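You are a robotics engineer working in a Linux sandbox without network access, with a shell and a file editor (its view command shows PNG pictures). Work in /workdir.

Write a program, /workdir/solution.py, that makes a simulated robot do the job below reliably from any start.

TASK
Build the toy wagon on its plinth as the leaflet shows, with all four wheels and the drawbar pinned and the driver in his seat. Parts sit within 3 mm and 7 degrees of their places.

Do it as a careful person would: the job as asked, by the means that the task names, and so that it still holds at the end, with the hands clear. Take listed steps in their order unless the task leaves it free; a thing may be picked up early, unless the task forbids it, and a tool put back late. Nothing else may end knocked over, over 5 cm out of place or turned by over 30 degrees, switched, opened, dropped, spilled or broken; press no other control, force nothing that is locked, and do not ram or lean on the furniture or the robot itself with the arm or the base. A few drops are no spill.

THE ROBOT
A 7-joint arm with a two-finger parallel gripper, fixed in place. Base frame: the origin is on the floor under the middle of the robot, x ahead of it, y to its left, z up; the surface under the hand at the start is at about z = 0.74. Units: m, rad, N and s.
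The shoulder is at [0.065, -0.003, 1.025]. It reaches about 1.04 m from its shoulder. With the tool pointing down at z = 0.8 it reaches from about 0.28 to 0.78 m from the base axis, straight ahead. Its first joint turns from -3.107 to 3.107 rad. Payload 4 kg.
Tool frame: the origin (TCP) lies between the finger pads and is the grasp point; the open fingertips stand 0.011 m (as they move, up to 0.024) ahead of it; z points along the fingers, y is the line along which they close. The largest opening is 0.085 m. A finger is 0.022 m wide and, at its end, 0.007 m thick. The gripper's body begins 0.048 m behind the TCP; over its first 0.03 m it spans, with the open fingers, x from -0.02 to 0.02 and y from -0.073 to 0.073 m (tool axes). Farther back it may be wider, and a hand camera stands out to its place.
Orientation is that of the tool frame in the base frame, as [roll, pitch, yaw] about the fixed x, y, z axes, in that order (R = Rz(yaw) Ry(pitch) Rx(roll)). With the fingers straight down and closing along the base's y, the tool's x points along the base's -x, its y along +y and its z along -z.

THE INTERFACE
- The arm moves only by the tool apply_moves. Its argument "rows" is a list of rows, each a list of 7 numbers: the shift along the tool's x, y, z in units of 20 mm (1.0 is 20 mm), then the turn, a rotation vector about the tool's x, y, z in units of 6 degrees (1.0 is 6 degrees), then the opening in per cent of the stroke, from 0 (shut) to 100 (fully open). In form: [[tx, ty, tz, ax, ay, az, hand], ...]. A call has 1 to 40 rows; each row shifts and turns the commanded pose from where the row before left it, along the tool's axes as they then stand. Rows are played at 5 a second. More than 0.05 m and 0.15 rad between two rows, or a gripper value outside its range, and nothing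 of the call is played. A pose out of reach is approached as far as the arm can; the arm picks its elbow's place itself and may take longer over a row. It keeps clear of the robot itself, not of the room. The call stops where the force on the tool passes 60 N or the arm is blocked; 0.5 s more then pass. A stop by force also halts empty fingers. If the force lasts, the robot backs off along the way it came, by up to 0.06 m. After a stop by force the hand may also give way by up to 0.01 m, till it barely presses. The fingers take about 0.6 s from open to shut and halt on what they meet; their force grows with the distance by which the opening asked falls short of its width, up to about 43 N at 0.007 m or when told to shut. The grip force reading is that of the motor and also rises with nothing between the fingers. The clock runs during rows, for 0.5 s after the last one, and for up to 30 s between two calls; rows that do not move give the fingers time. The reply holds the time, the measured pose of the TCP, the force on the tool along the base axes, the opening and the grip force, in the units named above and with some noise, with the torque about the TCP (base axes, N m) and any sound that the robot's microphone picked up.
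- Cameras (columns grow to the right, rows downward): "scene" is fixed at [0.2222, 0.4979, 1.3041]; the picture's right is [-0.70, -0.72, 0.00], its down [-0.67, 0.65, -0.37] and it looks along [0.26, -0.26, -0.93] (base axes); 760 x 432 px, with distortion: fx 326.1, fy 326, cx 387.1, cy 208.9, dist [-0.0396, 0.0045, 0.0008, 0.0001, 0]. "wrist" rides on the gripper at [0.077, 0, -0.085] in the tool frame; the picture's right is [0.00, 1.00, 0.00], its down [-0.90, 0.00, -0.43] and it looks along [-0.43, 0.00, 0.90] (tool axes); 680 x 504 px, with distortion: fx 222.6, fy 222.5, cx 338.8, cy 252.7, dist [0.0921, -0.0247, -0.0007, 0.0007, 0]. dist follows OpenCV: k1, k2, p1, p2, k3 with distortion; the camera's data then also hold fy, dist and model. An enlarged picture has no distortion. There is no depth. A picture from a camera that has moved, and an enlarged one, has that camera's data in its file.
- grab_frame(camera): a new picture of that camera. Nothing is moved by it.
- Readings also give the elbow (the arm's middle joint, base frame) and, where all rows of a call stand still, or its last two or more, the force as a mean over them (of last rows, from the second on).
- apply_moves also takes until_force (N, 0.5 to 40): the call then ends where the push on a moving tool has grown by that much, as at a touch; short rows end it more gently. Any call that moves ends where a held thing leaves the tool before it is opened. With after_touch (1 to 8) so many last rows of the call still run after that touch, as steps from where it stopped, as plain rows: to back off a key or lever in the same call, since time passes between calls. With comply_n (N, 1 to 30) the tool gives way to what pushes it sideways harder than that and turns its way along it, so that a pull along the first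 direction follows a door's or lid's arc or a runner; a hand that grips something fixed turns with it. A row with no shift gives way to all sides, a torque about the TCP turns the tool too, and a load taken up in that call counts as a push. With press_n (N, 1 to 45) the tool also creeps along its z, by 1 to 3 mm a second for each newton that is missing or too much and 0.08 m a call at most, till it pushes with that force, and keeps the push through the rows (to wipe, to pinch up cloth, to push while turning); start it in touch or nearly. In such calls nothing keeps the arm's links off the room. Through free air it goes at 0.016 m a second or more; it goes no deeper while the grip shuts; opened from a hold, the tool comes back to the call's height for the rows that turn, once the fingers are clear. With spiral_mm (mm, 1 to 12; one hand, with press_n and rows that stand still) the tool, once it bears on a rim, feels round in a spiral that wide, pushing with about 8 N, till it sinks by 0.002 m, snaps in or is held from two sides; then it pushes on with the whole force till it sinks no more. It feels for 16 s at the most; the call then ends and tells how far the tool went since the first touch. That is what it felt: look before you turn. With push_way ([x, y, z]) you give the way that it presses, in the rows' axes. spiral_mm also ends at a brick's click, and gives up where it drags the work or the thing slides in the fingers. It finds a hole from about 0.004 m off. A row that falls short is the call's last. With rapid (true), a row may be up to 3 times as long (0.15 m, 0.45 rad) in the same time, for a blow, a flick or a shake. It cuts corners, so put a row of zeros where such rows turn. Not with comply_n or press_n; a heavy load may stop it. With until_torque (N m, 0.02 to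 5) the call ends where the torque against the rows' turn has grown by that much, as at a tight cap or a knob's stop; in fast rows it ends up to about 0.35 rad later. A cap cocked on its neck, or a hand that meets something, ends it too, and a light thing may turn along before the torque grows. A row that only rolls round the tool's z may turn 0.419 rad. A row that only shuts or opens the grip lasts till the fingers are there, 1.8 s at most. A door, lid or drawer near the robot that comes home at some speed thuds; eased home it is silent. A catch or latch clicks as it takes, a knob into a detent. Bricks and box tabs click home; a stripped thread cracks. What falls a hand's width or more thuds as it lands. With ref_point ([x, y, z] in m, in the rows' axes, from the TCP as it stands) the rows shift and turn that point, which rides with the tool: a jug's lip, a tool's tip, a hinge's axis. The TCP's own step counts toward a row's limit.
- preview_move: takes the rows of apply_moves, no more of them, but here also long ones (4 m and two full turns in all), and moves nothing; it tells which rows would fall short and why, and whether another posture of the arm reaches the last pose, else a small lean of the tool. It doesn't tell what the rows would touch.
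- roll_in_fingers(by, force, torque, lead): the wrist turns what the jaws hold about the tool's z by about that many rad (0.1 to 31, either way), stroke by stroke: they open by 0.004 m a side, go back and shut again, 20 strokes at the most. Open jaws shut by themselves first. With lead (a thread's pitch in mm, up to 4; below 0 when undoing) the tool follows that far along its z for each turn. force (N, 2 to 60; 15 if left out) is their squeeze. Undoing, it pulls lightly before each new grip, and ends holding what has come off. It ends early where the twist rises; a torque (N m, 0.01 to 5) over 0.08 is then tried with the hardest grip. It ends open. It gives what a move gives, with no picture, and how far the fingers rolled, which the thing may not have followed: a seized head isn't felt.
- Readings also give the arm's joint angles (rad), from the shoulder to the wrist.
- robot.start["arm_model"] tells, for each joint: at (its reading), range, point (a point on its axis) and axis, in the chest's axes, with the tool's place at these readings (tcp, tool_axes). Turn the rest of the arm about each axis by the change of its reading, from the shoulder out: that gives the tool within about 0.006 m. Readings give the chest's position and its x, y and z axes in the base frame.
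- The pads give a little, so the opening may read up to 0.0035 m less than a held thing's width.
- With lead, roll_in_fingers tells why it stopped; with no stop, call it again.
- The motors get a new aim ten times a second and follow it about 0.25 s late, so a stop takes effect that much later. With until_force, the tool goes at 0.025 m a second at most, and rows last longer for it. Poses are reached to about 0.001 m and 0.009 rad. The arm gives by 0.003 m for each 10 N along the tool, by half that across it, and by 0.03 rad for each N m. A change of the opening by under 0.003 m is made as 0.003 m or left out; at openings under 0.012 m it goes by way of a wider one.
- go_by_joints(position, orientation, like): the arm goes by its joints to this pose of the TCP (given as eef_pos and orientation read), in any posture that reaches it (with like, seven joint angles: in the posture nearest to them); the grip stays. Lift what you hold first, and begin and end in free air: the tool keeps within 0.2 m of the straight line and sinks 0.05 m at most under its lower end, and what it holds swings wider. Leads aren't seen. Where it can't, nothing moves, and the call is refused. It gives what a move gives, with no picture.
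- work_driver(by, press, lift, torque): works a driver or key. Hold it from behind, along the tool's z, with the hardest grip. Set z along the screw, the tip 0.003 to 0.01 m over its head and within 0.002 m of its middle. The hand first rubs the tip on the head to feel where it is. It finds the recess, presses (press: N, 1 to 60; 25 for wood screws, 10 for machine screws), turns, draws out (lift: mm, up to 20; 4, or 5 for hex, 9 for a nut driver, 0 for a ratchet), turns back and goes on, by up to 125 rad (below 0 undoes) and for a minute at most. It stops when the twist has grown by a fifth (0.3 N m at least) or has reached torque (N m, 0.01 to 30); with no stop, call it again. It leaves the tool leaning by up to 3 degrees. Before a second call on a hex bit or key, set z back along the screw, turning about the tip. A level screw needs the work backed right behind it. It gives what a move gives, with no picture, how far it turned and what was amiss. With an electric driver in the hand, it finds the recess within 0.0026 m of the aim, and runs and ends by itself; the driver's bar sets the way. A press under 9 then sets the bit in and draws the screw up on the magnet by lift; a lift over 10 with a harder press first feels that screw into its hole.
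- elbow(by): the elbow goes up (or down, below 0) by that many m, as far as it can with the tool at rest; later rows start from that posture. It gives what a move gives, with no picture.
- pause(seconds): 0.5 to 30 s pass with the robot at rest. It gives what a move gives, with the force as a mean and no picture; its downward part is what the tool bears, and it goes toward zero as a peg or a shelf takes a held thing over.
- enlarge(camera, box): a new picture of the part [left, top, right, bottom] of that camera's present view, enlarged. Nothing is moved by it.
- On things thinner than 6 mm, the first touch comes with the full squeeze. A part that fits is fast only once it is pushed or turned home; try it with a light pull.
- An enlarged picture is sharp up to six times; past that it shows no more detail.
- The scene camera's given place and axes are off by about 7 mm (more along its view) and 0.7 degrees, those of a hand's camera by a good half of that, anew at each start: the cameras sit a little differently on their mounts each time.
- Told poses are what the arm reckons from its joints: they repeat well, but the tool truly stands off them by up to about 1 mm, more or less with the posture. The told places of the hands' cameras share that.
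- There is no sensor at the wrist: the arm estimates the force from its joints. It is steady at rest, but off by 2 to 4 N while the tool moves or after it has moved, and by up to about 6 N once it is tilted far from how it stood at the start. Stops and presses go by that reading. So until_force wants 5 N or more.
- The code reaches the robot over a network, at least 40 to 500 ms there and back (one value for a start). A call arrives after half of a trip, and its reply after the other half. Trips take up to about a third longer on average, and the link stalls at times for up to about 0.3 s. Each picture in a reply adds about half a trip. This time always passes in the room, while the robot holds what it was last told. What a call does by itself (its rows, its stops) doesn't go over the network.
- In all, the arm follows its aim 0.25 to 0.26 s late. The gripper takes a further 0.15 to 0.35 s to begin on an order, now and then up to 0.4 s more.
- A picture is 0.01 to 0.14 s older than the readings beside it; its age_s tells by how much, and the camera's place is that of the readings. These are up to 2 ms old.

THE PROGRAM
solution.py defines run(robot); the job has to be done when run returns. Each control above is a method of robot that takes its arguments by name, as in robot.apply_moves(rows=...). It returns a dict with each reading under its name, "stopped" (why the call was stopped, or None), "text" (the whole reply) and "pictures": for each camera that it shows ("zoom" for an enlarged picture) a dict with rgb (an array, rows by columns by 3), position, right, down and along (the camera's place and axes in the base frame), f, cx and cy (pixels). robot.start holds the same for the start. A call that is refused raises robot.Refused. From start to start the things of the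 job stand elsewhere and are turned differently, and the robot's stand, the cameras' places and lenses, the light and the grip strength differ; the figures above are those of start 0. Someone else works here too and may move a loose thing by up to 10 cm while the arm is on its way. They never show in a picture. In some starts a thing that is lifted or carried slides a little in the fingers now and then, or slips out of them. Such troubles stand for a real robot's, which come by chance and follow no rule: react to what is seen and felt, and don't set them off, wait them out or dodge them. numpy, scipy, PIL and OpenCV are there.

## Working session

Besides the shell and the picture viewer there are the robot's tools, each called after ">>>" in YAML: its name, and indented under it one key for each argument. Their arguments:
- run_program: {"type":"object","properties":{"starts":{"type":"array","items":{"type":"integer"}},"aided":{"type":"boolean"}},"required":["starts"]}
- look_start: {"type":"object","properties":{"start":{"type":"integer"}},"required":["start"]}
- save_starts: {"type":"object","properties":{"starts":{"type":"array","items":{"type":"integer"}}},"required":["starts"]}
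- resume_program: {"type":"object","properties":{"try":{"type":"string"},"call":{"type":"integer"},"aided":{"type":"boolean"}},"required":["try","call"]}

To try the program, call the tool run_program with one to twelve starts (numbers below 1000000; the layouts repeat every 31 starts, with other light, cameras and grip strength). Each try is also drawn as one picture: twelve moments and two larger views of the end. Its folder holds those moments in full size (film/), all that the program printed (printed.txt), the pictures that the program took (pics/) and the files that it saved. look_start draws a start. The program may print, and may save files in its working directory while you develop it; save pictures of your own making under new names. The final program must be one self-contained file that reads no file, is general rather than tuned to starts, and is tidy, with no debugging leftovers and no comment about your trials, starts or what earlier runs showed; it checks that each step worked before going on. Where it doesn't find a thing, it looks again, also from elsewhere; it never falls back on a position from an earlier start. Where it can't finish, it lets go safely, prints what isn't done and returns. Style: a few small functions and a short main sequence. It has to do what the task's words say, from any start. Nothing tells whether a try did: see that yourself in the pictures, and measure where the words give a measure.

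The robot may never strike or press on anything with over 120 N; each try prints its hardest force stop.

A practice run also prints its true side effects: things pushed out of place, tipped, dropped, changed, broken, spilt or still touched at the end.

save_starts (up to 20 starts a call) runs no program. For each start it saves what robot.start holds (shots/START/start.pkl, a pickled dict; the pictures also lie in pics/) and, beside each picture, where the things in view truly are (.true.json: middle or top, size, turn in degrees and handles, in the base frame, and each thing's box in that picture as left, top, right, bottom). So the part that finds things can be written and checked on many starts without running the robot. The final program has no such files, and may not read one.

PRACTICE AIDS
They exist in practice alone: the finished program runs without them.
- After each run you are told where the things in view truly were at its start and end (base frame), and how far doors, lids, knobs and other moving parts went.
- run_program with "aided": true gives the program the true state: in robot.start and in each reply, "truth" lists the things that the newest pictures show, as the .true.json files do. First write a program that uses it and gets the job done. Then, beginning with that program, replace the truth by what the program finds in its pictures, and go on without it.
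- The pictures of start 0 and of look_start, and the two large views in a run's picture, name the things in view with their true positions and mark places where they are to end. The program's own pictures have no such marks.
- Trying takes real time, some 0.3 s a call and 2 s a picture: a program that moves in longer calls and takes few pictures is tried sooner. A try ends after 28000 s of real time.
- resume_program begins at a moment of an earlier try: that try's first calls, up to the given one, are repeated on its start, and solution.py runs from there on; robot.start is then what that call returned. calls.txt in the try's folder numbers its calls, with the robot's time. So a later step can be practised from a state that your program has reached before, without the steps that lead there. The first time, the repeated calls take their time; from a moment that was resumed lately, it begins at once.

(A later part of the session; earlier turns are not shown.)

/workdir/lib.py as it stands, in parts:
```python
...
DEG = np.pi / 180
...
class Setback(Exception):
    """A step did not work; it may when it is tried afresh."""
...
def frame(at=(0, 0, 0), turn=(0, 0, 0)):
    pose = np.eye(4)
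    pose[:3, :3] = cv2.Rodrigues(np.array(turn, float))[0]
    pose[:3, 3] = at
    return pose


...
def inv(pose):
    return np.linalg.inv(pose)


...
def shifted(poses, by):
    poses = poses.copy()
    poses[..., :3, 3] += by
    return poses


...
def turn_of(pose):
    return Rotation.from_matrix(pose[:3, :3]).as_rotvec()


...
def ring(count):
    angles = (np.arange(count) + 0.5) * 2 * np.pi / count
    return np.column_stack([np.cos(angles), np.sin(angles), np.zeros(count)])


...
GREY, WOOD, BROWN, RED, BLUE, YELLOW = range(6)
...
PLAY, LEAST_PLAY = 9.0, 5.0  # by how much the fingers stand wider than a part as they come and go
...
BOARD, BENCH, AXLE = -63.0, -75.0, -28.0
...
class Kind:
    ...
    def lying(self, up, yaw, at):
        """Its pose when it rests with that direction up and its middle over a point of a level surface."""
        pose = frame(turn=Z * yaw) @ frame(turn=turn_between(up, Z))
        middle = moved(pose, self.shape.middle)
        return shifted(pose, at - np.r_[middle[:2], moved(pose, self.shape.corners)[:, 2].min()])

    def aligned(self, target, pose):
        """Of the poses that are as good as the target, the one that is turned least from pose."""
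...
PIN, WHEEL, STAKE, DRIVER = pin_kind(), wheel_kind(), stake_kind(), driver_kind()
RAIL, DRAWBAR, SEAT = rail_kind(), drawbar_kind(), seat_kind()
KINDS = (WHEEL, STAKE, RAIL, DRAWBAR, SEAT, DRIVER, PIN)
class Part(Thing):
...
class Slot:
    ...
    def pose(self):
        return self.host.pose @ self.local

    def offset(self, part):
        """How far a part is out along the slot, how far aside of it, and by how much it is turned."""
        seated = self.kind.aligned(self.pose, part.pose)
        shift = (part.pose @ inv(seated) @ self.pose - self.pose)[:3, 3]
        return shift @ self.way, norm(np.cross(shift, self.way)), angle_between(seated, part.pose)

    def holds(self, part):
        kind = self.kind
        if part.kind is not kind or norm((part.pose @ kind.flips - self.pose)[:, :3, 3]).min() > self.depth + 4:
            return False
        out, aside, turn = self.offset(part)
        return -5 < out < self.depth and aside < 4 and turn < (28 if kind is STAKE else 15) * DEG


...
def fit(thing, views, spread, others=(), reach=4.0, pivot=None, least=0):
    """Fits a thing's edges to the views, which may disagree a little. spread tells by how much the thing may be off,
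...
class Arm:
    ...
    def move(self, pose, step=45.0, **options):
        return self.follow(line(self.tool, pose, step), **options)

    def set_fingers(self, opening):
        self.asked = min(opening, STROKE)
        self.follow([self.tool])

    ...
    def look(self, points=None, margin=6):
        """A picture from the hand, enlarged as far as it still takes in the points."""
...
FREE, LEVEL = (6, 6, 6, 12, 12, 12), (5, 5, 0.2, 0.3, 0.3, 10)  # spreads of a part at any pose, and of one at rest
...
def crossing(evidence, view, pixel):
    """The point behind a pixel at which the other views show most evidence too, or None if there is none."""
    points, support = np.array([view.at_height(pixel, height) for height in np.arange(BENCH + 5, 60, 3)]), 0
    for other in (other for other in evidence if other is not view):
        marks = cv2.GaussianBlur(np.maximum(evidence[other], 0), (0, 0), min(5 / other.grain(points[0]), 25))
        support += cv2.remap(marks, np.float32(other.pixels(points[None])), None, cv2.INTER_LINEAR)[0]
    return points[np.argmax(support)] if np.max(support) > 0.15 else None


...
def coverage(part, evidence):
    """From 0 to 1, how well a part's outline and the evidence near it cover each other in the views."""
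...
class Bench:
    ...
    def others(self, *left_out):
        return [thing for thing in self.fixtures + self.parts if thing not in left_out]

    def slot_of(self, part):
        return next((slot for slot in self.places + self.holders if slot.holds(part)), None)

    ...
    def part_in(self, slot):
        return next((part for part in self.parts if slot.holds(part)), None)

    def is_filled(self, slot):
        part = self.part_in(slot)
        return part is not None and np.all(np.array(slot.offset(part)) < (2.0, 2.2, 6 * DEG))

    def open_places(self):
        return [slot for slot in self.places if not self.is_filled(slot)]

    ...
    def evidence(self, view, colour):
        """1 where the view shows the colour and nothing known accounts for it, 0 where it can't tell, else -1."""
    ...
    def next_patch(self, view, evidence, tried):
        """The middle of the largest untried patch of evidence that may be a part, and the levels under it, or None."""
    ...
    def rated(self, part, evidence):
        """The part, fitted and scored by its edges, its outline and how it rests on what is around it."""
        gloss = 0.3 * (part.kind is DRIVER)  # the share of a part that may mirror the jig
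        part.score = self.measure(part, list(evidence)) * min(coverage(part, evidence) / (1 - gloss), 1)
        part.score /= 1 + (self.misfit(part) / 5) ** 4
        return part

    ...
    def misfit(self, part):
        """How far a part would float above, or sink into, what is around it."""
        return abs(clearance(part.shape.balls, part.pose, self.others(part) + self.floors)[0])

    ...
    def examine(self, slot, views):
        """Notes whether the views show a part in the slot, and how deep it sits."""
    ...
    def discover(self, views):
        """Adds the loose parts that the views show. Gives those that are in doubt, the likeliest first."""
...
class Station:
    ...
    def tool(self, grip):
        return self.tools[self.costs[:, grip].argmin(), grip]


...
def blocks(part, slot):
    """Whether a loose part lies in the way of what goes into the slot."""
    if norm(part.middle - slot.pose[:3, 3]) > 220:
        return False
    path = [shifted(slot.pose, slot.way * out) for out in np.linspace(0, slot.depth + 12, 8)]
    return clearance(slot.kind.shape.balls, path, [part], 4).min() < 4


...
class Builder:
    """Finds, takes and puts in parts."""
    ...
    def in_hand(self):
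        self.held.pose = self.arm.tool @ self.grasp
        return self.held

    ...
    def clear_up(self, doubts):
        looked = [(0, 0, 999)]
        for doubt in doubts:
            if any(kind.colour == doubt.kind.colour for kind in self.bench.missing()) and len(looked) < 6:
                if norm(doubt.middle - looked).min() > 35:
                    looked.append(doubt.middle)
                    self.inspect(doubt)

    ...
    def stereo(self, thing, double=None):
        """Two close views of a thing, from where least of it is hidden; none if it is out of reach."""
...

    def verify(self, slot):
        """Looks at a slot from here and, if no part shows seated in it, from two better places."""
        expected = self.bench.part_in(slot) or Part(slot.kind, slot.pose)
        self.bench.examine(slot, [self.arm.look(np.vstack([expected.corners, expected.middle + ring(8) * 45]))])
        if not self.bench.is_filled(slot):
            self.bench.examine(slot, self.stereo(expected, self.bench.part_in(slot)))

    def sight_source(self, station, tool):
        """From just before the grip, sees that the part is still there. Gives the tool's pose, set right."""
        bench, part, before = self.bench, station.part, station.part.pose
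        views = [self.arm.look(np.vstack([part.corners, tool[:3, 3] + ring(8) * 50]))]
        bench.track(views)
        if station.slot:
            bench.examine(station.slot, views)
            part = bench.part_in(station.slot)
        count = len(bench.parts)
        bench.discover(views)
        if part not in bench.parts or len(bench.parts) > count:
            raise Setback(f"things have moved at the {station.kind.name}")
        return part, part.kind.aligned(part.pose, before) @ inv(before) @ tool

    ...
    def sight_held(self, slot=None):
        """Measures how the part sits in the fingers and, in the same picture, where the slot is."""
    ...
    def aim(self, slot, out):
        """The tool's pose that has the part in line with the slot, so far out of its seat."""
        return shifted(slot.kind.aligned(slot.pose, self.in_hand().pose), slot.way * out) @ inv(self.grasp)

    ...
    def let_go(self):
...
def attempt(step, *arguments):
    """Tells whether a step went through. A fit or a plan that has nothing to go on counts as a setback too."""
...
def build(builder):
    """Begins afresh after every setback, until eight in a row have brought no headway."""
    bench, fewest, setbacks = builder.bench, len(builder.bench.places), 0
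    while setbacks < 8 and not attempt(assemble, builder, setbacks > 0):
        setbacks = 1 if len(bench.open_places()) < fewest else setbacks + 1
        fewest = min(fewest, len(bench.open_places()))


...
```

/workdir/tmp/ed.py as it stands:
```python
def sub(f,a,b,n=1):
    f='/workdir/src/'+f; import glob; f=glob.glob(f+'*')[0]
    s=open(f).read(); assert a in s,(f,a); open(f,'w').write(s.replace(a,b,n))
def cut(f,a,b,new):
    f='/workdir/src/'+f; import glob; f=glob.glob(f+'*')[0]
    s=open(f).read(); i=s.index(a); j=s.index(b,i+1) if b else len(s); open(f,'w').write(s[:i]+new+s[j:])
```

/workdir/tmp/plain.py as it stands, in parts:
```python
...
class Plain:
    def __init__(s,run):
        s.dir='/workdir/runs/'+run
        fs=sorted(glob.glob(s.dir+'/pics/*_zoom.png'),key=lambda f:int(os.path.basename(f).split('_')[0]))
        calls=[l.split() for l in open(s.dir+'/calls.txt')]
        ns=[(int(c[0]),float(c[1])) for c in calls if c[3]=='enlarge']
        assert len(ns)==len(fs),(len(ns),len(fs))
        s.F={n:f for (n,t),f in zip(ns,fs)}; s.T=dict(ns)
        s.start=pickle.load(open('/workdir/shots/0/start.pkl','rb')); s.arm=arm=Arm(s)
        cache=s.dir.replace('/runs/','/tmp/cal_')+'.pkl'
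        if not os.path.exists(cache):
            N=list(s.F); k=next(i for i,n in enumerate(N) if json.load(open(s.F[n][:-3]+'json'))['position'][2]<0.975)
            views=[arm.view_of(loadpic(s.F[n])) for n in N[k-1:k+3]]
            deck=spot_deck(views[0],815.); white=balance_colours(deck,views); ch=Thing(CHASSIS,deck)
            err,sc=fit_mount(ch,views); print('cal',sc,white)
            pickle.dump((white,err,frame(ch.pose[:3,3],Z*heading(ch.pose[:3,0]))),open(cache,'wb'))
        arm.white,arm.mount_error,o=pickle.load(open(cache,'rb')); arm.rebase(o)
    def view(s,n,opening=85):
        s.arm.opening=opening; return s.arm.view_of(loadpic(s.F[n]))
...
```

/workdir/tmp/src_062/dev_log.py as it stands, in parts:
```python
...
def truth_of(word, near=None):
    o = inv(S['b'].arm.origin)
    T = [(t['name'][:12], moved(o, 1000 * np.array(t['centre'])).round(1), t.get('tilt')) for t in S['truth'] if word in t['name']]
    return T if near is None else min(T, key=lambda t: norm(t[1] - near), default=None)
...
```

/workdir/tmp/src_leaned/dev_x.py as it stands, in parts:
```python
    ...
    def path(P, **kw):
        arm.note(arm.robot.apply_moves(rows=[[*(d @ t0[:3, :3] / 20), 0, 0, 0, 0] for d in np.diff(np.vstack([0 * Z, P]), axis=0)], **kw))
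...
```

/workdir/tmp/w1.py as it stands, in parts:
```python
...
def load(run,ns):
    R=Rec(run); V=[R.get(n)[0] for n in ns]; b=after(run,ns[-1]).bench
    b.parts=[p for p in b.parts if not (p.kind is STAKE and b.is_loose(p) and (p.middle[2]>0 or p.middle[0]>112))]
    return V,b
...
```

```bash
cd /workdir && sed -n 1,215p src/60_plan.py
```

```text
# ---------------------------------------------------------------- choosing grips

BACK = 50.0  # how far along its own axis the open hand stands off a part before and after a grip
TRANSFER = 9.0  # what it costs to take a part up once more, against the costs of awkward poses and narrow gaps
COMPASS = moved(frame(turn=Z * -7.5 * DEG), ring(24))
LEANS = [0 * Z] + [way * angle * DEG for angle in (10, 22, 35, 50) for way in COMPASS[::2]]
POINTINGS = np.array([frame(turn=lean) @ upright(spin * DEG) for lean in LEANS for spin in range(0, 360, 30)])


class Station:
    """A pose where a part is taken or left, with the tool's pose and its cost for every grip and symmetric turn."""

    def __init__(self, arm, kind, pose, out, slot=None, part=None, cost=0.0):
        if kind.is_round:
            level = pose[2, :3] if abs(pose[2, 2]) < 0.97 else pose[0, :3]
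            pose = pose @ frame(turn=Z * heading(level))
        self.kind, self.pose, self.out, self.slot, self.part, self.is_checked = kind, pose, out, slot, part, False
        self.tools = pose @ kind.same[:, None] @ kind.grips
        passed = self.tools, shifted(self.tools, out + 45 * Z), shifted(self.tools @ frame(Z * -BACK), 25 * Z)
        self.costs = cost + np.mean([arm.strain(tools) for tools in passed], axis=0)
        if slot and slot.is_tight:
            self.costs[:, 1::2] = self.costs[:, kind.grips[:, 2, 2] > -np.cos(15.5 * DEG)] = np.inf

    def check(self, bench, mover):
        """Adds the cost of coming near things. Loose parts that are in the way at a slot can be cleared first."""
        things = bench.others(self.part or mover)
        loose = [thing for thing in things if self.slot and not self.part and bench.is_loose(thing)]
        things, is_tight = [thing for thing in things if thing not in loose], self.slot and self.slot.is_tight
        play = 0 if is_tight else LEAST_PLAY if self.part else PLAY
        for width, shift in product(np.unique(self.kind.widths), (0 * Z, self.out, self.out + 20 * Z)):
            chosen = (self.kind.widths == width) & np.isfinite(self.costs)
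            balls, tools = hand_balls(width + play), shifted(self.tools[chosen], shift)
            gaps = clearance(balls, tools, things, 5)
            gaps[clearance(balls, tools, bench.floors[1:], 1) < (0.3 if self.part else 0.7)] = 0
            crowded = clearance(balls, tools, loose, 3) < 3
            self.costs[chosen] += np.where(gaps > 0.5, (5 - gaps) ** 2 / 5 + TRANSFER * crowded, np.inf)
        if is_tight:
            self.costs = np.mean([np.roll(self.costs, twist, axis=0) for twist in (-1, 0, 1)], axis=0)
        self.is_checked = True

    def best_grip(self, bench):
        """The least cost of taking the part here, and the grip that has it."""
        if not self.is_checked:
            self.check(bench, None)
        costs = self.grip_costs() + self.kind.costs
        return costs.min(), costs.argmin()

    def grip_costs(self):
        return self.costs.min(axis=0) + (not self.is_checked)

    def tool(self, grip):
        return self.tools[self.costs[:, grip].argmin(), grip]


def ways_out(bench, part):
    """The shifts after which a loose part can be lifted: straight up, else the shortest slide in each direction."""
    things = bench.others(part)
    least = min(2, clearance(part.shape.balls, part.pose, things)[0] - 0.5)

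    def is_free(slide):
        path = [slide * share + 2 * Z for share in (0.25, 0.5, 0.75)] + [slide + rise * Z for rise in range(2, 80, 6)]
        return clearance(part.shape.balls, [shifted(part.pose, step) for step in path], things, 3).min() >= least

    if is_free(0 * X):
        return [2 * Z]
    ways = [*COMPASS[::2], *np.maximum(np.outer((1, -1), unit(part.half_axis)), (-1, -1, 0))]
    return [slide + 2 * Z for way in ways for slide in islice(filter(is_free, np.outer(range(10, 110, 10), way)), 1)]


def free_spots(bench, mover, count=3):
    """Points of the board, off the wagon's sides and front, with most room around them."""
    points = np.array([(x, y, BOARD + 5) for x in range(-180, 70, 10) for y in range(-390, 400, 10) if abs(y) > 80])
    room = np.min([thing.distance(points) for thing in bench.others(mover)], axis=0)
    room = np.minimum(room, norm(np.maximum(np.abs(points[:, :2]) - (100, 135), 0)))
    room = np.minimum(room, np.minimum(points[:, 0] - BOARD_X[0], BOARD_X[1] - points[:, 0]) + 10)
    room -= np.abs(points[:, 1]) / 25
    for _ in range(count):
        best = points[room.argmax()]
        room[norm(points - best) < 150] = -np.inf
        yield best - 5 * Z


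def source(arm, bench, part):
    """The station where a part is now, with its best way out. One that is boxed in costs much."""
    slot = bench.slot_of(part)
    outs = [slot.way * (slot.depth + 4 - slot.offset(part)[0])] if slot else sorted(ways_out(bench, part), key=norm)
    stations = [Station(arm, part.kind, part.pose, out, slot, part, 30 * (not outs)) for out in outs[:5] or [2 * Z]]
    if len(stations) > 1:
        stations.sort(key=lambda station: station.best_grip(bench)[0] + norm(station.out) / 5)
    return stations[0]


def goal(arm, slot):
    return Station(arm, slot.kind, shifted(slot.pose, slot.way * slot.drop), slot.way * (slot.depth + 4), slot)


def spots(arm, bench, kind, mover):
    """Stations on the free board, where a part stays clear of everything and of the edges."""
    for spot, up, yaw in product(free_spots(bench, mover), kind.ups[:kind.steady], range(0, 360, 30)):
        laid = Part(kind, kind.lying(up, yaw * DEG, spot))
        is_on_board = bench.floors[1].distance(laid.corners * (1, 1, 0) + BENCH * Z).max() < 0
        if (yaw == 0 or up[0] or not kind.is_round) and is_on_board:
            gap = clearance(laid.shape.balls, laid.pose, bench.others(mover), 20)[0]
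            if gap > 6 and not any(blocks(laid, slot) for slot in bench.open_places()):
                yield Station(arm, kind, laid.pose, 2 * Z, cost=(20 - gap) / 4)


def blocks(part, slot):
    """Whether a loose part lies in the way of what goes into the slot."""
    if norm(part.middle - slot.pose[:3, 3]) > 220:
        return False
    path = [shifted(slot.pose, slot.way * out) for out in np.linspace(0, slot.depth + 12, 8)]
    return clearance(slot.kind.shape.balls, path, [part], 4).min() < 4


def is_hemmed_in(arm, bench, part, slot):
    """Whether a loose part would be hard to grip beside what goes into the slot, and can still be got away."""
    seated = Part(slot.kind, slot.pose)
    if clearance(part.shape.balls, part.pose, [seated], 45)[0] >= 45:
        return False
    bench.parts.append(seated)
    cost, _ = source(arm, bench, part).best_grip(bench)
    bench.parts.remove(seated)
    return cost > 10 and bool(plan_aside(arm, bench, part) or next(shoves(arm, bench, part), None))


def next_transfer(bench, sources, stops, goals):
    """The first transfer of the cheapest way from a source to a goal: where from, by which grip and where to.
    Each stop pairs a station where the part can be left with that where it is taken up again."""
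    mover = sources[0].part if len(sources) == 1 else None
    extra = sources[0].kind.costs + TRANSFER
    puts, takes = goals + [stop[0] for stop in stops], [stop[1] for stop in stops] + sources
    ways = norm(np.array([[(put.pose - take.pose)[:3, 3] for put in puts] for take in takes])) / 150
    while True:
        put_costs, take_costs = (np.array([station.grip_costs() for station in group]) for group in (puts, takes))
        remaining = np.full(len(takes), np.inf)
        for _ in range(5):
            onward = put_costs + np.r_[np.zeros(len(goals)), remaining[:len(stops)]][:, None]
            totals = (take_costs + extra)[:, None] + ways[..., None] + onward
            remaining = totals.min(axis=(1, 2))
        take, route = len(stops) + remaining[len(stops):].argmin(), []
        if not np.isfinite(remaining[take]):
            return None
        while take >= 0 and len(route) < 5:
            put, grip = np.unravel_index(totals[take].argmin(), onward.shape)
            route.append((takes[take], grip, puts[put]))
            take = put - len(goals)
        unchecked = {station for transfer in route for station in transfer[::2] if not station.is_checked}
        if not unchecked:
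            if DEBUG: print('  route', round(remaining[len(stops):].min(), 1), [(a.pose[:3, 3].round().tolist(), int(g), b.pose[:3, 3].round().tolist()) for a, g, b in route])
            return route[0]
        for station in unchecked:
            station.check(bench, mover)


def plan_for(arm, bench, parts, slot):
    """The next transfer that brings one of the parts nearer to the slot, or None."""
    sources = [source(arm, bench, part) for part in parts]
    stops = [(station, station) for station in spots(arm, bench, slot.kind, parts[0] if len(parts) == 1 else None)]
    stops += [(goal(arm, holder), Station(arm, slot.kind, holder.pose, holder.way * holder.depth, holder))
              for holder in bench.holders if holder.kind is slot.kind and not bench.part_in(holder)]
    return next_transfer(bench, sources, stops, [goal(arm, slot)])


def plan_aside(arm, bench, part):
    """The transfer that takes a part out of the way, or None."""
    goals = list(spots(arm, bench, part.kind, part))
    goals += [goal(arm, holder) for holder in bench.holders if holder.kind is part.kind and not bench.part_in(holder)]
    return next_transfer(bench, [source(arm, bench, part)], [], goals) if goals else None


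def plan_release(arm, bench, part, hand):
    """The tool's pose that has a held part, however it hangs, as low on a free spot as it gets."""
    options = []
    for spot, spin, lean in product(free_spots(bench, None), range(0, 360, 30), range(-45, 46, 15)):
        tool = upright(spin * DEG) @ frame(turn=Y * lean * DEG)
        laid = Thing(part.shape, tool @ inv(arm.tool) @ part.pose)
        foot = min(laid.corners[:, 2].min(), lowest(hand, tool) - 1)
        tool = shifted(tool, spot - np.r_[laid.middle[:2], foot])
        cost = arm.strain(shifted(tool, 60 * Z)) + (laid.middle[2] - foot) / 2 - clearance(hand, tool, bench.others())
        options.append((cost[0], tool))
    return min(options, key=lambda option: option[0])[1]


def helpful_shifts(arm, bench, part, floor, ways):
    """The shifts along the level ways that bring a loose part to where it is easier to grip, the best first."""
    things = bench.others(part) + [bench.floors[1]] * (floor is bench.floors[2])
    lengths, options = np.arange(0, 95, 5), []
    for way in ways:
        poses = [shifted(part.pose, length * way) for length in lengths]
        gaps = clearance(part.shape.balls, poses, things, 30)
        under = (part.centre + np.outer(lengths, way)) * (1, 1, 0) + floor.middle[2] * Z
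        margins = -floor.distance(under)
        count = np.minimum.accumulate((gaps > min(gaps[0] - 1, 3)) & (margins > min(margins[0] - 1, 25))).sum()
        costs = np.maximum(norm((under - arm.shoulder)[:, :2]) - 620, 0) / 6 + lengths / 10 - (gaps + margins) / 4
        stations = [Station(arm, part.kind, pose, 2 * Z, part=part) for pose in poses[:count:2]]
        costs = costs[:count:2] + [min(station.best_grip(bench)[0], 40) for station in stations]
        if costs.min() < costs[0] - 1:
            options.append((costs.min(), lengths[2 * costs.argmin()] * way))
    return [shift for _, shift in sorted(options, key=lambda option: option[0])]


def tips_on(point, tools, facing=Z):
    """The tools, shifted so that the shut fingertips touch a surface that faces that way at a point."""
    corners = (CORNERS * (PAD_HALF_WIDTH, 7, 0) + Z * fingertip(0)) @ np.swapaxes(tools[..., :3, :3], -1, -2)
    heights = corners @ facing[:, None]
    foremost = np.mean(corners, axis=-2, where=heights < heights.min(axis=-2, keepdims=True) + 0.5)
    return shifted(tools, point - foremost - tools[..., :3, 3])


def tips_at(arm, things, point, way, facing=Z):
    """The poses in which the shut fingertips get to a point, those first that stand easily and square to the way."""
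    tools = tips_on(point, POINTINGS, facing)
    costs = arm.strain(shifted(tools, 60 * Z)) + 4 * np.abs(way @ tools[:, :3, :2]).min(axis=1)
    tools = tools[np.argsort(costs)[:np.sum(costs < 12)]]
```

```bash
cd /workdir && cat src/dev_log.py src/dev_cock.py; sed -n '644,660p' runs/064_start15517/calls.txt | awk '{printf "%s %s %s; ",$1,$2,$4}'; python3 -c "
import pickle,numpy as np; np.set_printoptions(precision=6,suppress=True); print([np.round(x,6).tolist() for x in pickle.load(open('/workdir/tmp/cal_064_start15517.pkl','rb'))])"
```

```text
import pickle, time, builtins, traceback
_run = run
RESUME = None      # (run folder, call)
DROPS = {}
NEAR = {}
EXPERIMENT = None  # function of the builder
MAX_CALLS, MAX_TIME, MAX_SETBACKS = 1100, 5400, 7
S = dict(n=0, b=None, last=None, truth=[], setbacks=0)
class Watchdog(BaseException): pass
def truth_of(word, near=None):
    o = inv(S['b'].arm.origin)
    T = [(t['name'][:12], moved(o, 1000 * np.array(t['centre'])).round(1), t.get('tilt')) for t in S['truth'] if word in t['name']]
    return T if near is None else min(T, key=lambda t: norm(t[1] - near), default=None)
def restore(robot, folder, call):
    d = pickle.load(open(f'/workdir/runs/{folder}/states.pkl', 'rb'))
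    st = [s for s in d['states'] if s['n'] <= call][-1]
    later = [s for s in d['states'] if s['n'] == call + 1]
    st = later[0] if later else st
    class Old: start = d['start']
    S['start'] = d['start']
    arm = Arm(Old); arm.robot = robot; arm.rebase(st['origin']); arm.mount_error = st['err']; arm.white = st['white']
    B = Builder(arm); b = B.bench
    b.parts = [Part(KINDS[k], p) for k, p in st['parts']]
    for f, p in zip(b.fixtures, st['fix']): f.pose = p
    if st['held']:
        k, B.grasp, B.width = st['held']; B.held = Part(KINDS[k], arm.tool @ B.grasp)
    arm.note(robot.pause(seconds=0.5)); arm.asked = 0 if st['held'] else arm.opening
    return B
def run(robot):
    log = open('log.txt', 'w'); states = []; t0 = time.time(); brief = []
    S['n'] = first = RESUME[1] if RESUME else 0; S['start'] = dict(robot.start)
    def pr(*a):
        line = ' '.join(str(x) for x in a)
        log.write(f"{S['n']:4d} {line}\n"); log.flush()
        if not line.startswith((' ', 'STEP')): brief.append(f"{S['n']}:{line}")
        S['setbacks'] += line.startswith('Setback')
        if S['setbacks'] > MAX_SETBACKS: S['setbacks'] = -99; raise Watchdog('setbacks')
    globals()['print'] = pr
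    np.set_printoptions(suppress=True, precision=2, linewidth=200)
    class Spy:
        def __getattr__(self, k):
            f = getattr(robot, k)
            if k in ('start', 'Refused'): return f
            def call(**kw):
                if S['n'] - first > MAX_CALLS or time.time() - t0 > MAX_TIME: raise Watchdog('calls or time')
                if S.get('drop') and k == 'apply_moves' and len(kw['rows']) > 4:
                    S['drop'] = False; rows = [list(x) for x in kw['rows'][:rng.integers(4, 15)]]
                    for x in rows[-3:]: x[6] = min(100, (S['b'].width + 12) / 0.85)
                    f(rows=rows); S['n'] += 1; kw = dict(rows=[[0] * 7]); pr('DROP', S['b'].held.kind.name)
                    r = dict(f(**kw), stopped='stopped at a made drop')
                else: r = f(**kw)
                S['n'] += 1; S['last'] = r
                if r.get('truth'): S['truth'] = r['truth']
                if r.get('stopped'): pr('      stopped:', str(r['stopped'])[11:60])
                if S['b']:
                    b = S['b']; a = b.arm
                    states.append(dict(n=S['n'], call=k, origin=a.origin, mount=a.mount, err=a.mount_error, white=a.white, opening=a.opening, joints=a.joints,
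                        parts=[(KINDS.index(p.kind), p.pose) for p in b.bench.parts], fix=[f.pose for f in b.bench.fixtures],
                        held=b.held and (KINDS.index(b.held.kind), b.grasp, b.width), truth=r.get('truth'),
                        pos=np.array(r['pictures']['zoom']['position']) if k == 'enlarge' else None))
                return r
            return call
    rng = np.random.default_rng(int(robot.start['pictures']['wrist']['rgb'].sum()) if not RESUME else 1)
    lift = Builder.lift
    def spy_lift(self, out):
        lift(self, out); S['drop'] = rng.random() < DROPS.get(self.held.kind.name, 0)
    Builder.lift = spy_lift
    put_in = Builder.put_in
    def spy_put_in(self, slot, tool):
        if slot in self.bench.places and rng.random() < NEAR.get(slot.kind.name, 0) and S.setdefault('near', []).count(slot) < 1:
            S['near'].append(slot)
            for _ in range(200):
                p = shifted(tool, slot.way * (slot.depth + 7) + np.r_[rng.normal(size=2) * (20, 28), rng.uniform(0, 25)]) @ frame(turn=rng.normal(size=3) * 0.1)
                if clearance(np.vstack([self.balls(), hand_balls(self.width + 14)]), p, self.bench.others() + self.bench.floors)[0] > 4 and self.arm.strain(p) < 15:
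                    self.travel(p); name = self.held.kind.name; self.arm.set_fingers(self.width + 12); self.held = None
                    self.arm.move(shifted(self.arm.tool, 30 * Z), 8)
                    raise Setback('MADE ' + name)
        put_in(self, slot, tool)
    Builder.put_in = spy_put_in
    init = Builder.__init__
    def spy_init(self, *a):
        init(self, *a); S['b'] = self
    Builder.__init__ = spy_init
    try:
        if RESUME: (EXPERIMENT or build)(restore(Spy(), *RESUME))
        else: _run(Spy())
    except Watchdog as w:
        pr('WATCHDOG', w)
    except Exception:
        pr('CRASH', traceback.format_exc()[-700:])
    pickle.dump(dict(states=states, start=S['start']), open('states.pkl', 'wb'))
    builtins.print(' | '.join(brief)[-1500:], f"| {S['n'] - first} calls {time.time()-t0:.0f}s cpu {time.process_time():.0f}s")
MAX_CALLS, MAX_TIME = 1500, 7000
_approach = Builder.approach
def spy_approach(self, slot, nudge):
    if slot.kind in (RAIL, SEAT) and slot in self.bench.places and slot not in S.setdefault('cocked', []):
        S['cocked'].append(slot); r = np.random.default_rng(S['n'])
        at = frame(np.array((45, 0, 0) if slot.kind is RAIL else (0, 18, 0)) * r.choice([-1, 1])); off = r.uniform(2.5, 4.5) * r.choice([-1, 1])
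        self.grasp = self.grasp @ at @ frame(turn=Z * off / (90 if slot.kind is RAIL else 36)) @ inv(at); print('COCK', slot.kind.name[-4:], round(off, 1))
    _approach(self, slot, nudge)
Builder.approach = spy_approach
_reseat = Builder.reseat
def spy_reseat(self, slot, tool):
    print('Reseat', slot.kind.name[-4:], np.round(np.array(slot.offset(self.in_hand())) / (1, 1, DEG), 1)); _reseat(self, slot, tool)
Builder.reseat = spy_reseat
644 1371.7 enlarge; 645 1373.0 apply_moves; 646 1375.6 apply_moves; 647 1377.4 apply_moves; 648 1378.6 apply_moves; 649 1379.8 apply_moves; 650 1382.8 apply_moves; 651 1384.3 apply_moves; 652 1384.4 enlarge; 653 1385.7 apply_moves; 654 1386.8 apply_moves; 655 1388.4 apply_moves; 656 1389.6 apply_moves; 657 1391.2 apply_moves; 658 1392.3 apply_moves; 659 1392.4 enlarge; 660 1395.6 apply_moves; [[1.054265022277832, 1.0170600414276123, 0.9286749958992004], [[0.999966, 0.00442, -0.006938, 3.666749], [-0.004354, 0.999945, 0.009546, 3.298191], [0.00698, -0.009515, 0.99993, 1.408826], [0.0, 0.0, 0.0, 1.0]], [[0.726753, -0.686898, 0.0, 453.378006], [0.686898, 0.726753, 0.0, 428.122712], [0.0, 0.0, 1.0, 825.054449], [0.0, 0.0, 0.0, 1.0]]]
```

```bash
cd /workdir && export OMP_NUM_THREADS=1 && sed -n 30,68p src/45_wagon.py; sed -i 's/deck=spot_deck(views\[0\],815.); white/deck=spot_deck(views[0],815.); deck0=deck.copy(); deck0[2,3]=815.; white/; s/ch=Thing(CHASSIS,deck)/ch=Thing(CHASSIS,deck0)/' tmp/plain.py && rm tmp/cal_064_start15517.pkl && cat > tmp/x3.py <<'E'
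import sys; sys.path.insert(0,'/workdir/tmp')
from plain import *
P=Plain('064_start15517'); arm=P.arm; B=Builder(arm); b=B.bench; b.parts=[Part(s.kind,s.pose) for s in b.places[:14]]
slot=b.places[14]; print(arm.mount_error[:3,3])
v=P.view(652,20); B.held=Part(RAIL,shifted(slot.pose,19*Z)); B.width=20; B.grasp=inv(arm.tool)@B.held.pose; arm.look=lambda *a:v
B.sight_held(slot); print(np.array(slot.offset(B.in_hand()))/(1,1,DEG), B.grasp)
pickle.dump(dict(grasp=B.grasp,origin=arm.origin,err=arm.mount_error,white=arm.white,fix=[f.pose for f in b.fixtures],parts=[(KINDS.index(p.kind),p.pose) for p in b.parts]),open('/workdir/tmp/x3.pkl','wb'))
V=[P.view(661),P.view(663)]
for roll in (-22,22):
    p=Part(RAIL,slot.pose@frame(Z*12,X*roll*DEG)); p.pose,sc=fit(p,V,FREE,b.others(),5); print(sc,p.middle,turn_of(p.pose)/DEG)
E
python3 tmp/x3.py
```

```text
    arm.move(deck @ upright(spin, (-30, 0, fingertip(30) + 26)))
    if arm.move(shifted(arm.tool, -52 * Z), 0.8, until_force=6):
        raise Setback("the deck cannot be felt")
    height, arm.asked = arm.tool[2, 3] - fingertip(arm.opening), STROKE
    arm.move(shifted(arm.tool, 30 * Z))
    return height


def balance_colours(deck, views):
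    """Makes the grey board neutral in the views. Gives the tint that it had."""
    chassis = Thing(CHASSIS, deck)
    board = moved(deck, [(x, y, BOARD) for x in range(-200, 100, 10) for y in range(-150, 150, 10)])
    samples = [view.colours(view.pixels(board[view.shows(board, [chassis])])[None]) for view in views]
    tint = np.median(np.hstack(samples)[0], axis=0) + TOE
    white = tint / tint.mean()
    for view in views:
        view.rgb, view.blurs = neutral(view.rgb, white), {}
    return white


def measure_wagon(arm):
    """Feels the deck's height, then fits the chassis and the camera's mounting to views from three sides."""
    deck = search_deck(arm)
    arm.raise_elbow()
    if arm.is_wound():
        arm.unwind()
    first = np.copysign(np.pi / 2, arm.joints[6])
    views = [view_deck(arm, deck, first, 190)]
    deck = spot_deck(views[0], deck[2, 3])
    if deck is None:
        raise Setback("the deck does not show from nearby")
    deck[2, 3] = feel_deck(arm, deck, first)
    views += [view_deck(arm, deck, spin, 55) for spin in (first, 0, -first)]
    white, chassis = balance_colours(deck, views), Thing(CHASSIS, deck)
    error, score = fit_mount(chassis, views)
    if score < 0.7:
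        raise Setback("the chassis does not fit the pictures")
    arm.white, arm.mount_error = white, error
    arm.rebase(frame(chassis.pose[:3, 3], Z * heading(chassis.pose[:3, 0])))
cal 0.9508262797259169 [1.05 1.02 0.93]
[ 3.57 -1.   10.48]
   (loose [ 0.7  0.4 -0.3] [-0.4  0.4  0.3] 0.99 0.99
   in hand [0.3 0.3 0. ] [-0.2  0.2  0.3] 0.99 1
   host [-0.4  0.1  0. ] -0.13 1.0
[18.95  0.81  0.39] [[ 1.    0.    0.    0.25]
 [ 0.   -1.   -0.   -0.03]
 [ 0.    0.   -1.   19.11]
 [ 0.    0.    0.    1.  ]]
0.997275204359673 [36.36 31.23 58.02] [-18.66   2.46  -0.49]
0.5486935866983373 [36.33 31.08 58.46] [33.72  1.99 -1.52]
```

>>> save_starts:
  starts: [15517]

```text
shots/15517: start.pkl, pics/000_scene.true.json, pics/000_wrist.true.json
```

```bash
cd /workdir && export OMP_NUM_THREADS=1 && python3 - <<'E'
import pickle,sys; sys.path.insert(0,'/workdir')
from lib import *
d=pickle.load(open('tmp/x3.pkl','rb')); st=dict(d,n=650,held=(KINDS.index(RAIL),d['grasp'],20.0),pos=None)
pickle.dump(dict(states=[st],start=pickle.load(open('shots/15517/start.pkl','rb'))),open('runs/064_start15517/states.pkl','wb'))
E
cat > src/dev_x.py <<'E'
RESUME = ('064_start15517', 655)
def tell(B, word):
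    B.arm.look(np.array(list(product((-40, 110), (-10, 60), (0, 70)))))
    print(word, B.arm.tool[:3, 3].round(1), B.arm.force.round(1), truth_of('rail', np.array([37, 28, 55])), truth_of('stake', np.array([-8, 28, 22])), truth_of('stake', np.array([82, 28, 22])))
def EXPERIMENT(B):
    slot = B.bench.places[14]
    tell(B, 'Pushed'); print('Offset', np.array(slot.offset(B.in_hand())) / (1, 1, DEG))
    grasp = B.grasp; B.sight_held(slot); print('Seen', np.array(slot.offset(B.in_hand())) / (1, 1, DEG)); B.grasp = grasp
    B.arm.set_fingers(B.width + PLAY); tell(B, 'Opened')
    B.arm.move(B.arm.tool @ frame(Z * -20), 5, until_force=20); tell(B, 'Up')
E
./build.sh src/dev_log.py src/dev_x.py
```

```text
(no output)
```

>>> resume_program:
  try: "064_start15517"
  call: 655
  aided: true

```text
start 15517: the program ran to its end; ended at 1393 s after 7 calls; force stops 0; side effects: none; picture: runs/066_start15517/film.png
truly, at the start (base frame, m): wooden linchpin middle [0.214, 0.546, 0.759], turned 146.0 degrees; wooden linchpin middle [0.256, 0.765, 0.759], turned -97.0 degrees; wooden linchpin middle [0.185, 0.765, 0.759], turned 30.0 degrees; wooden linchpin middle [0.677, 0.104, 0.759], turned 44.0 degrees; wooden linchpin middle [0.334, 0.267, 0.759], turned 74.0 degrees; wagon wheel middle [0.282, 0.535, 0.783], turned 43.0 degrees; wagon wheel middle [0.347, 0.596, 0.783], turned 43.0 degrees; wagon wheel middle [0.549, 0.251, 0.783], turned 43.0 degrees; wagon wheel middle [0.615, 0.313, 0.783], turned 43.0 degrees; turned stake middle [0.187, 0.651, 0.789], turned -47.0 degrees; turned stake middle [0.22, 0.682, 0.789], turned -47.0 degrees; turned stake middle [0.218, 0.619, 0.789], turned -47.0 degrees; turned stake middle [0.251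, 0.65, 0.789], turned -47.0 degrees; side rail middle [0.584, 0.391, 0.757], turned -74.0 degrees; side rail middle [0.713, 0.245, 0.757], turned 3.0 degrees; drawbar middle [0.078, 0.667, 0.757], turned -47.0 degrees
truly, at the end (base frame, m): wooden linchpin middle [0.354, 0.442, 0.79], turned -57.0 degrees; wooden linchpin middle [0.388, 0.368, 0.812], turned 62.0 degrees; wooden linchpin middle [0.551, 0.414, 0.79], turned 168.0 degrees; wooden linchpin middle [0.46, 0.329, 0.79], turned -80.0 degrees; wooden linchpin middle [0.445, 0.527, 0.79], turned 99.0 degrees; wagon wheel middle [0.366, 0.43, 0.787], turned 43.0 degrees; wagon wheel middle [0.457, 0.514, 0.787], turned -137.0 degrees; wagon wheel middle [0.449, 0.342, 0.787], turned 43.0 degrees; wagon wheel middle [0.54, 0.426, 0.787], turned 43.0 degrees; turned stake middle [0.428, 0.442, 0.837], turned -77.0 degrees; turned stake middle [0.466, 0.402, 0.837], turned 28.0 degrees; turned stake middle [0.532, 0.463, 0.837], turned -77.0 degrees; turned stake middle [0.494, 0.504, 0.837], turned -77.0 degrees; side rail middle [0.461, 0.474, 0.864], turned -47.0 degrees; side rail middle [0.713, 0.245, 0.757], turned 3.0 degrees; drawbar middle [0.359, 0.341, 0.792], turned -47.0 degrees
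657:Pushed [36.8 27.6 74.6] [-1.8  1.3  0.1] ('side rail', array([37.1, 28.1, 56. ]), 1) ('turned stake', array([-8.9, 27.5, 22. ]), 0) ('turned stake', array([81.7, 27.2, 22. ]), 0) | 657:Offset [6.35 0.78 0.58] | 658:Seen [6.49 0.54 0.56] | 660:Opened [36.8 27.6 74.6] [-1.8  1.3  0.3] ('side rail', array([37.1, 28.1, 49. ]), 0) ('turned stake', array([-8.9, 27.5, 22. ]), 0) ('turned stake', array([81.7, 27.2, 22. ]), 0) | 662:Up [36.2 27.6 95. ] [-1.   0.3 -0.5] ('side rail', array([37.1, 28.1, 49. ]), 0) ('turned stake', array([-8.9, 27.5, 22. ]), 0) ('turned stake', array([81.7, 27.2, 22. ]), 0) | 7 calls 7s cpu 2s
```

```bash
cd /workdir && export OMP_NUM_THREADS=1 && cp -r src tmp/src_064 && python3 - <<'E'
import sys; sys.path.insert(0,'tmp')
from ed import *
cut('70',"    def verify(self, slot):","    def sight_source",'''    def verify(self, slot):
        """Looks at a slot from here and, if no part shows seated in it, from two better places."""
        bench = self.bench
        expected = bench.part_in(slot) or Part(slot.kind, slot.pose)
        bench.examine(slot, [self.arm.look(np.vstack([expected.corners, expected.middle + ring(8) * 45]))])
        if not bench.is_filled(slot):
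            views = self.stereo(expected, bench.part_in(slot))
            bench.examine(slot, views)
            if not bench.part_in(slot):
                self.clear_up(bench.discover(views))
                raise Setback(f"the {slot.kind.name} has not stayed where it was put")

''')
sub('50',"np.arange(BENCH + 5, 60, 3)","np.arange(BENCH + 5, 75, 3)")
E
./build.sh src/dev_log.py; cat > tmp/x2.py <<'E'
import sys; sys.path.insert(0,'/workdir/tmp')
from plain import *
P=Plain('064_start15517'); B=Builder(P.arm); b=B.bench; b.parts=[Part(s.kind,s.pose) for s in b.places[:14]]
b.parts+=[Part(RAIL,RAIL.lying(Z,0,np.array([56,-320,BOARD]))),Part(SEAT,frame((-100,-330,-50))),Part(DRIVER,frame((-170,180,BOARD)))]
slot=b.places[14]
V=[P.view(661),P.view(663)]
b.examine(slot,V)
t=time.time(); d=b.discover(V); print(time.time()-t,[(p.kind.name,p.middle,p.score) for p in d])
ev={v:b.evidence(v,BLUE) for v in V}
for v in V:
    pa=b.next_patch(v,ev[v],[(-99,-99)]); print(pa, pa and crossing(ev,v,pa[0]))
p=Part(RAIL,slot.pose@frame(Z*12,X*-22*DEG)); b.rated(p,ev); print('true',p.score,b.misfit(p),coverage(p,ev))
for p in b.parts:
    if p.kind is RAIL: print(p.middle,np.array(slot.offset(p))/(1,1,DEG),slot.holds(p),blocks(p,slot))
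E
python3 tmp/x2.py 2>&1 | cut -c1-250
```

```text
   host [-0.3  0.2  0. ] -0.1 0.81
   examine side rail [37. 28. 49.] [0.1 0.5 6.6] 0.49
   blob side rail [36.4 31.3 57.7] [-0.04 -0.32  0.95] 0.58
2.824246406555176 []
None None
None None
true 0.0 9.92470551282069 0.0
[  56.  -320.   -57.9] [-107.01  348.63    0.11] False False
[36.37 31.35 57.68] [ 8.57  3.27 18.79] False True
```

```bash
cd /workdir && cat > src/dev_x.py <<'E'
RESUME = ('064_start15517', 655)
MAX_CALLS, MAX_TIME, MAX_SETBACKS = 600, 1500, 10
BAD = [((0, 3, 9.5), -19, 0), ((0, 4, 12), 0, 0), ((0, -3, 10), 19, 2), ((0, 0, 12), 0, 5)]
_let_go = Builder.let_go
def spy_let_go(self):
    slot = self.bench.slot_of(self.in_hand())
    if BAD and slot and slot.kind is RAIL:
        at, roll, yaw = BAD.pop(0); seated = RAIL.aligned(slot.pose, self.held.pose)
        pose = frame(seated[:3, 3] + at, np.radians((roll, 0, yaw))) @ shifted(seated, -seated[:3, 3])
        self.arm.move(self.aim(slot, 20), 3); self.arm.move(shifted(pose, 8 * Z) @ inv(self.grasp), 3)
        self.arm.move(shifted(pose, Z) @ inv(self.grasp), 1, until_force=6); print('MADE', at, roll, yaw)
        _let_go(self); self.arm.look(); print('True', truth_of('rail', slot.pose[:3, 3]))
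    else: _let_go(self)
Builder.let_go = spy_let_go
def EXPERIMENT(B):
    B.let_go(); attempt(B.verify, B.bench.places[14]); build(B); print('Left', len(B.bench.open_places()))
E
./build.sh src/dev_log.py src/dev_x.py
```

```text
(no output)
```

>>> resume_program:
  try: "064_start15517"
  call: 655
  aided: true

```text
start 15517: the program ran to its end; ended at 2207 s after 369 calls; force stops 0; side effects: none; picture: runs/067_start15517/film.png
truly, at the start (base frame, m): wooden linchpin middle [0.214, 0.546, 0.759], turned 146.0 degrees; wooden linchpin middle [0.256, 0.765, 0.759], turned -97.0 degrees; wooden linchpin middle [0.185, 0.765, 0.759], turned 30.0 degrees; wooden linchpin middle [0.677, 0.104, 0.759], turned 44.0 degrees; wooden linchpin middle [0.334, 0.267, 0.759], turned 74.0 degrees; wagon wheel middle [0.282, 0.535, 0.783], turned 43.0 degrees; wagon wheel middle [0.347, 0.596, 0.783], turned 43.0 degrees; wagon wheel middle [0.549, 0.251, 0.783], turned 43.0 degrees; wagon wheel middle [0.615, 0.313, 0.783], turned 43.0 degrees; turned stake middle [0.187, 0.651, 0.789], turned -47.0 degrees; turned stake middle [0.22, 0.682, 0.789], turned -47.0 degrees; turned stake middle [0.218, 0.619, 0.789], turned -47.0 degrees; turned stake middle [0.251, 0.65, 0.789], turned -47.0 degrees; side rail middle [0.584, 0.391, 0.757], turned -74.0 degrees; side rail middle [0.713, 0.245, 0.757], turned 3.0 degrees; drawbar middle [0.078, 0.667, 0.757], turned -47.0 degrees
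truly, at the end (base frame, m): wooden linchpin middle [0.355, 0.442, 0.79], turned -57.0 degrees; wooden linchpin middle [0.388, 0.368, 0.812], turned 62.0 degrees; wooden linchpin middle [0.551, 0.414, 0.79], turned 168.0 degrees; wooden linchpin middle [0.445, 0.527, 0.79], turned 99.0 degrees; wagon wheel middle [0.366, 0.43, 0.787], turned 43.0 degrees; wagon wheel middle [0.457, 0.514, 0.787], turned -137.0 degrees; wagon wheel middle [0.449, 0.342, 0.787], turned 43.0 degrees; wagon wheel middle [0.54, 0.426, 0.787], turned 43.0 degrees; turned stake middle [0.427, 0.443, 0.837], turned -82.0 degrees; turned stake middle [0.466, 0.402, 0.837], turned 32.0 degrees; turned stake middle [0.531, 0.464, 0.837], turned -80.0 degrees; turned stake middle [0.493, 0.505, 0.837], turned -79.0 degrees; side rail middle [0.46, 0.474, 0.864], turned -47.0 degrees; side rail middle [0.499, 0.433, 0.864], turned 133.0 degrees; drawbar middle [0.36, 0.341, 0.792], turned -47.0 degrees; wagon seat middle [0.415, 0.392, 0.826], turned -47.0 degrees
659:MADE (0, 3, 9.5) -19 0 | 663:True ('side rail', array([36.3, 28.8, 49. ]), 0) | 697:MADE (0, 4, 12) 0 0 | 701:True ('side rail', array([35.2, -7.3, 10. ]), 90) | 706:Setback: the side rail has not stayed where it was put | 726:Uncover side rail [36. -8. 10.] side rail | 739:Fish side rail [36. -9. 10.] 56 12 | 755:Shove side rail [-160. -388.  -53.] [-0. 23.  0.] [ 0.  0. -1.] | 781:MADE (0, -3, 10) 19 2 | 785:True ('side rail', array([ 35.9, -31.4,  58. ]), 163) | 786:Setback: the side rail has left its place | 836:MADE (0, 0, 12) 0 5 | 840:True ('side rail', array([37.1, 28.1, 61. ]), 0) | 851:Setback: things have moved at the side rail | 897:Setback: things have moved at the side rail | 1024:Left 0 | 369 calls 692s cpu 211s
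```

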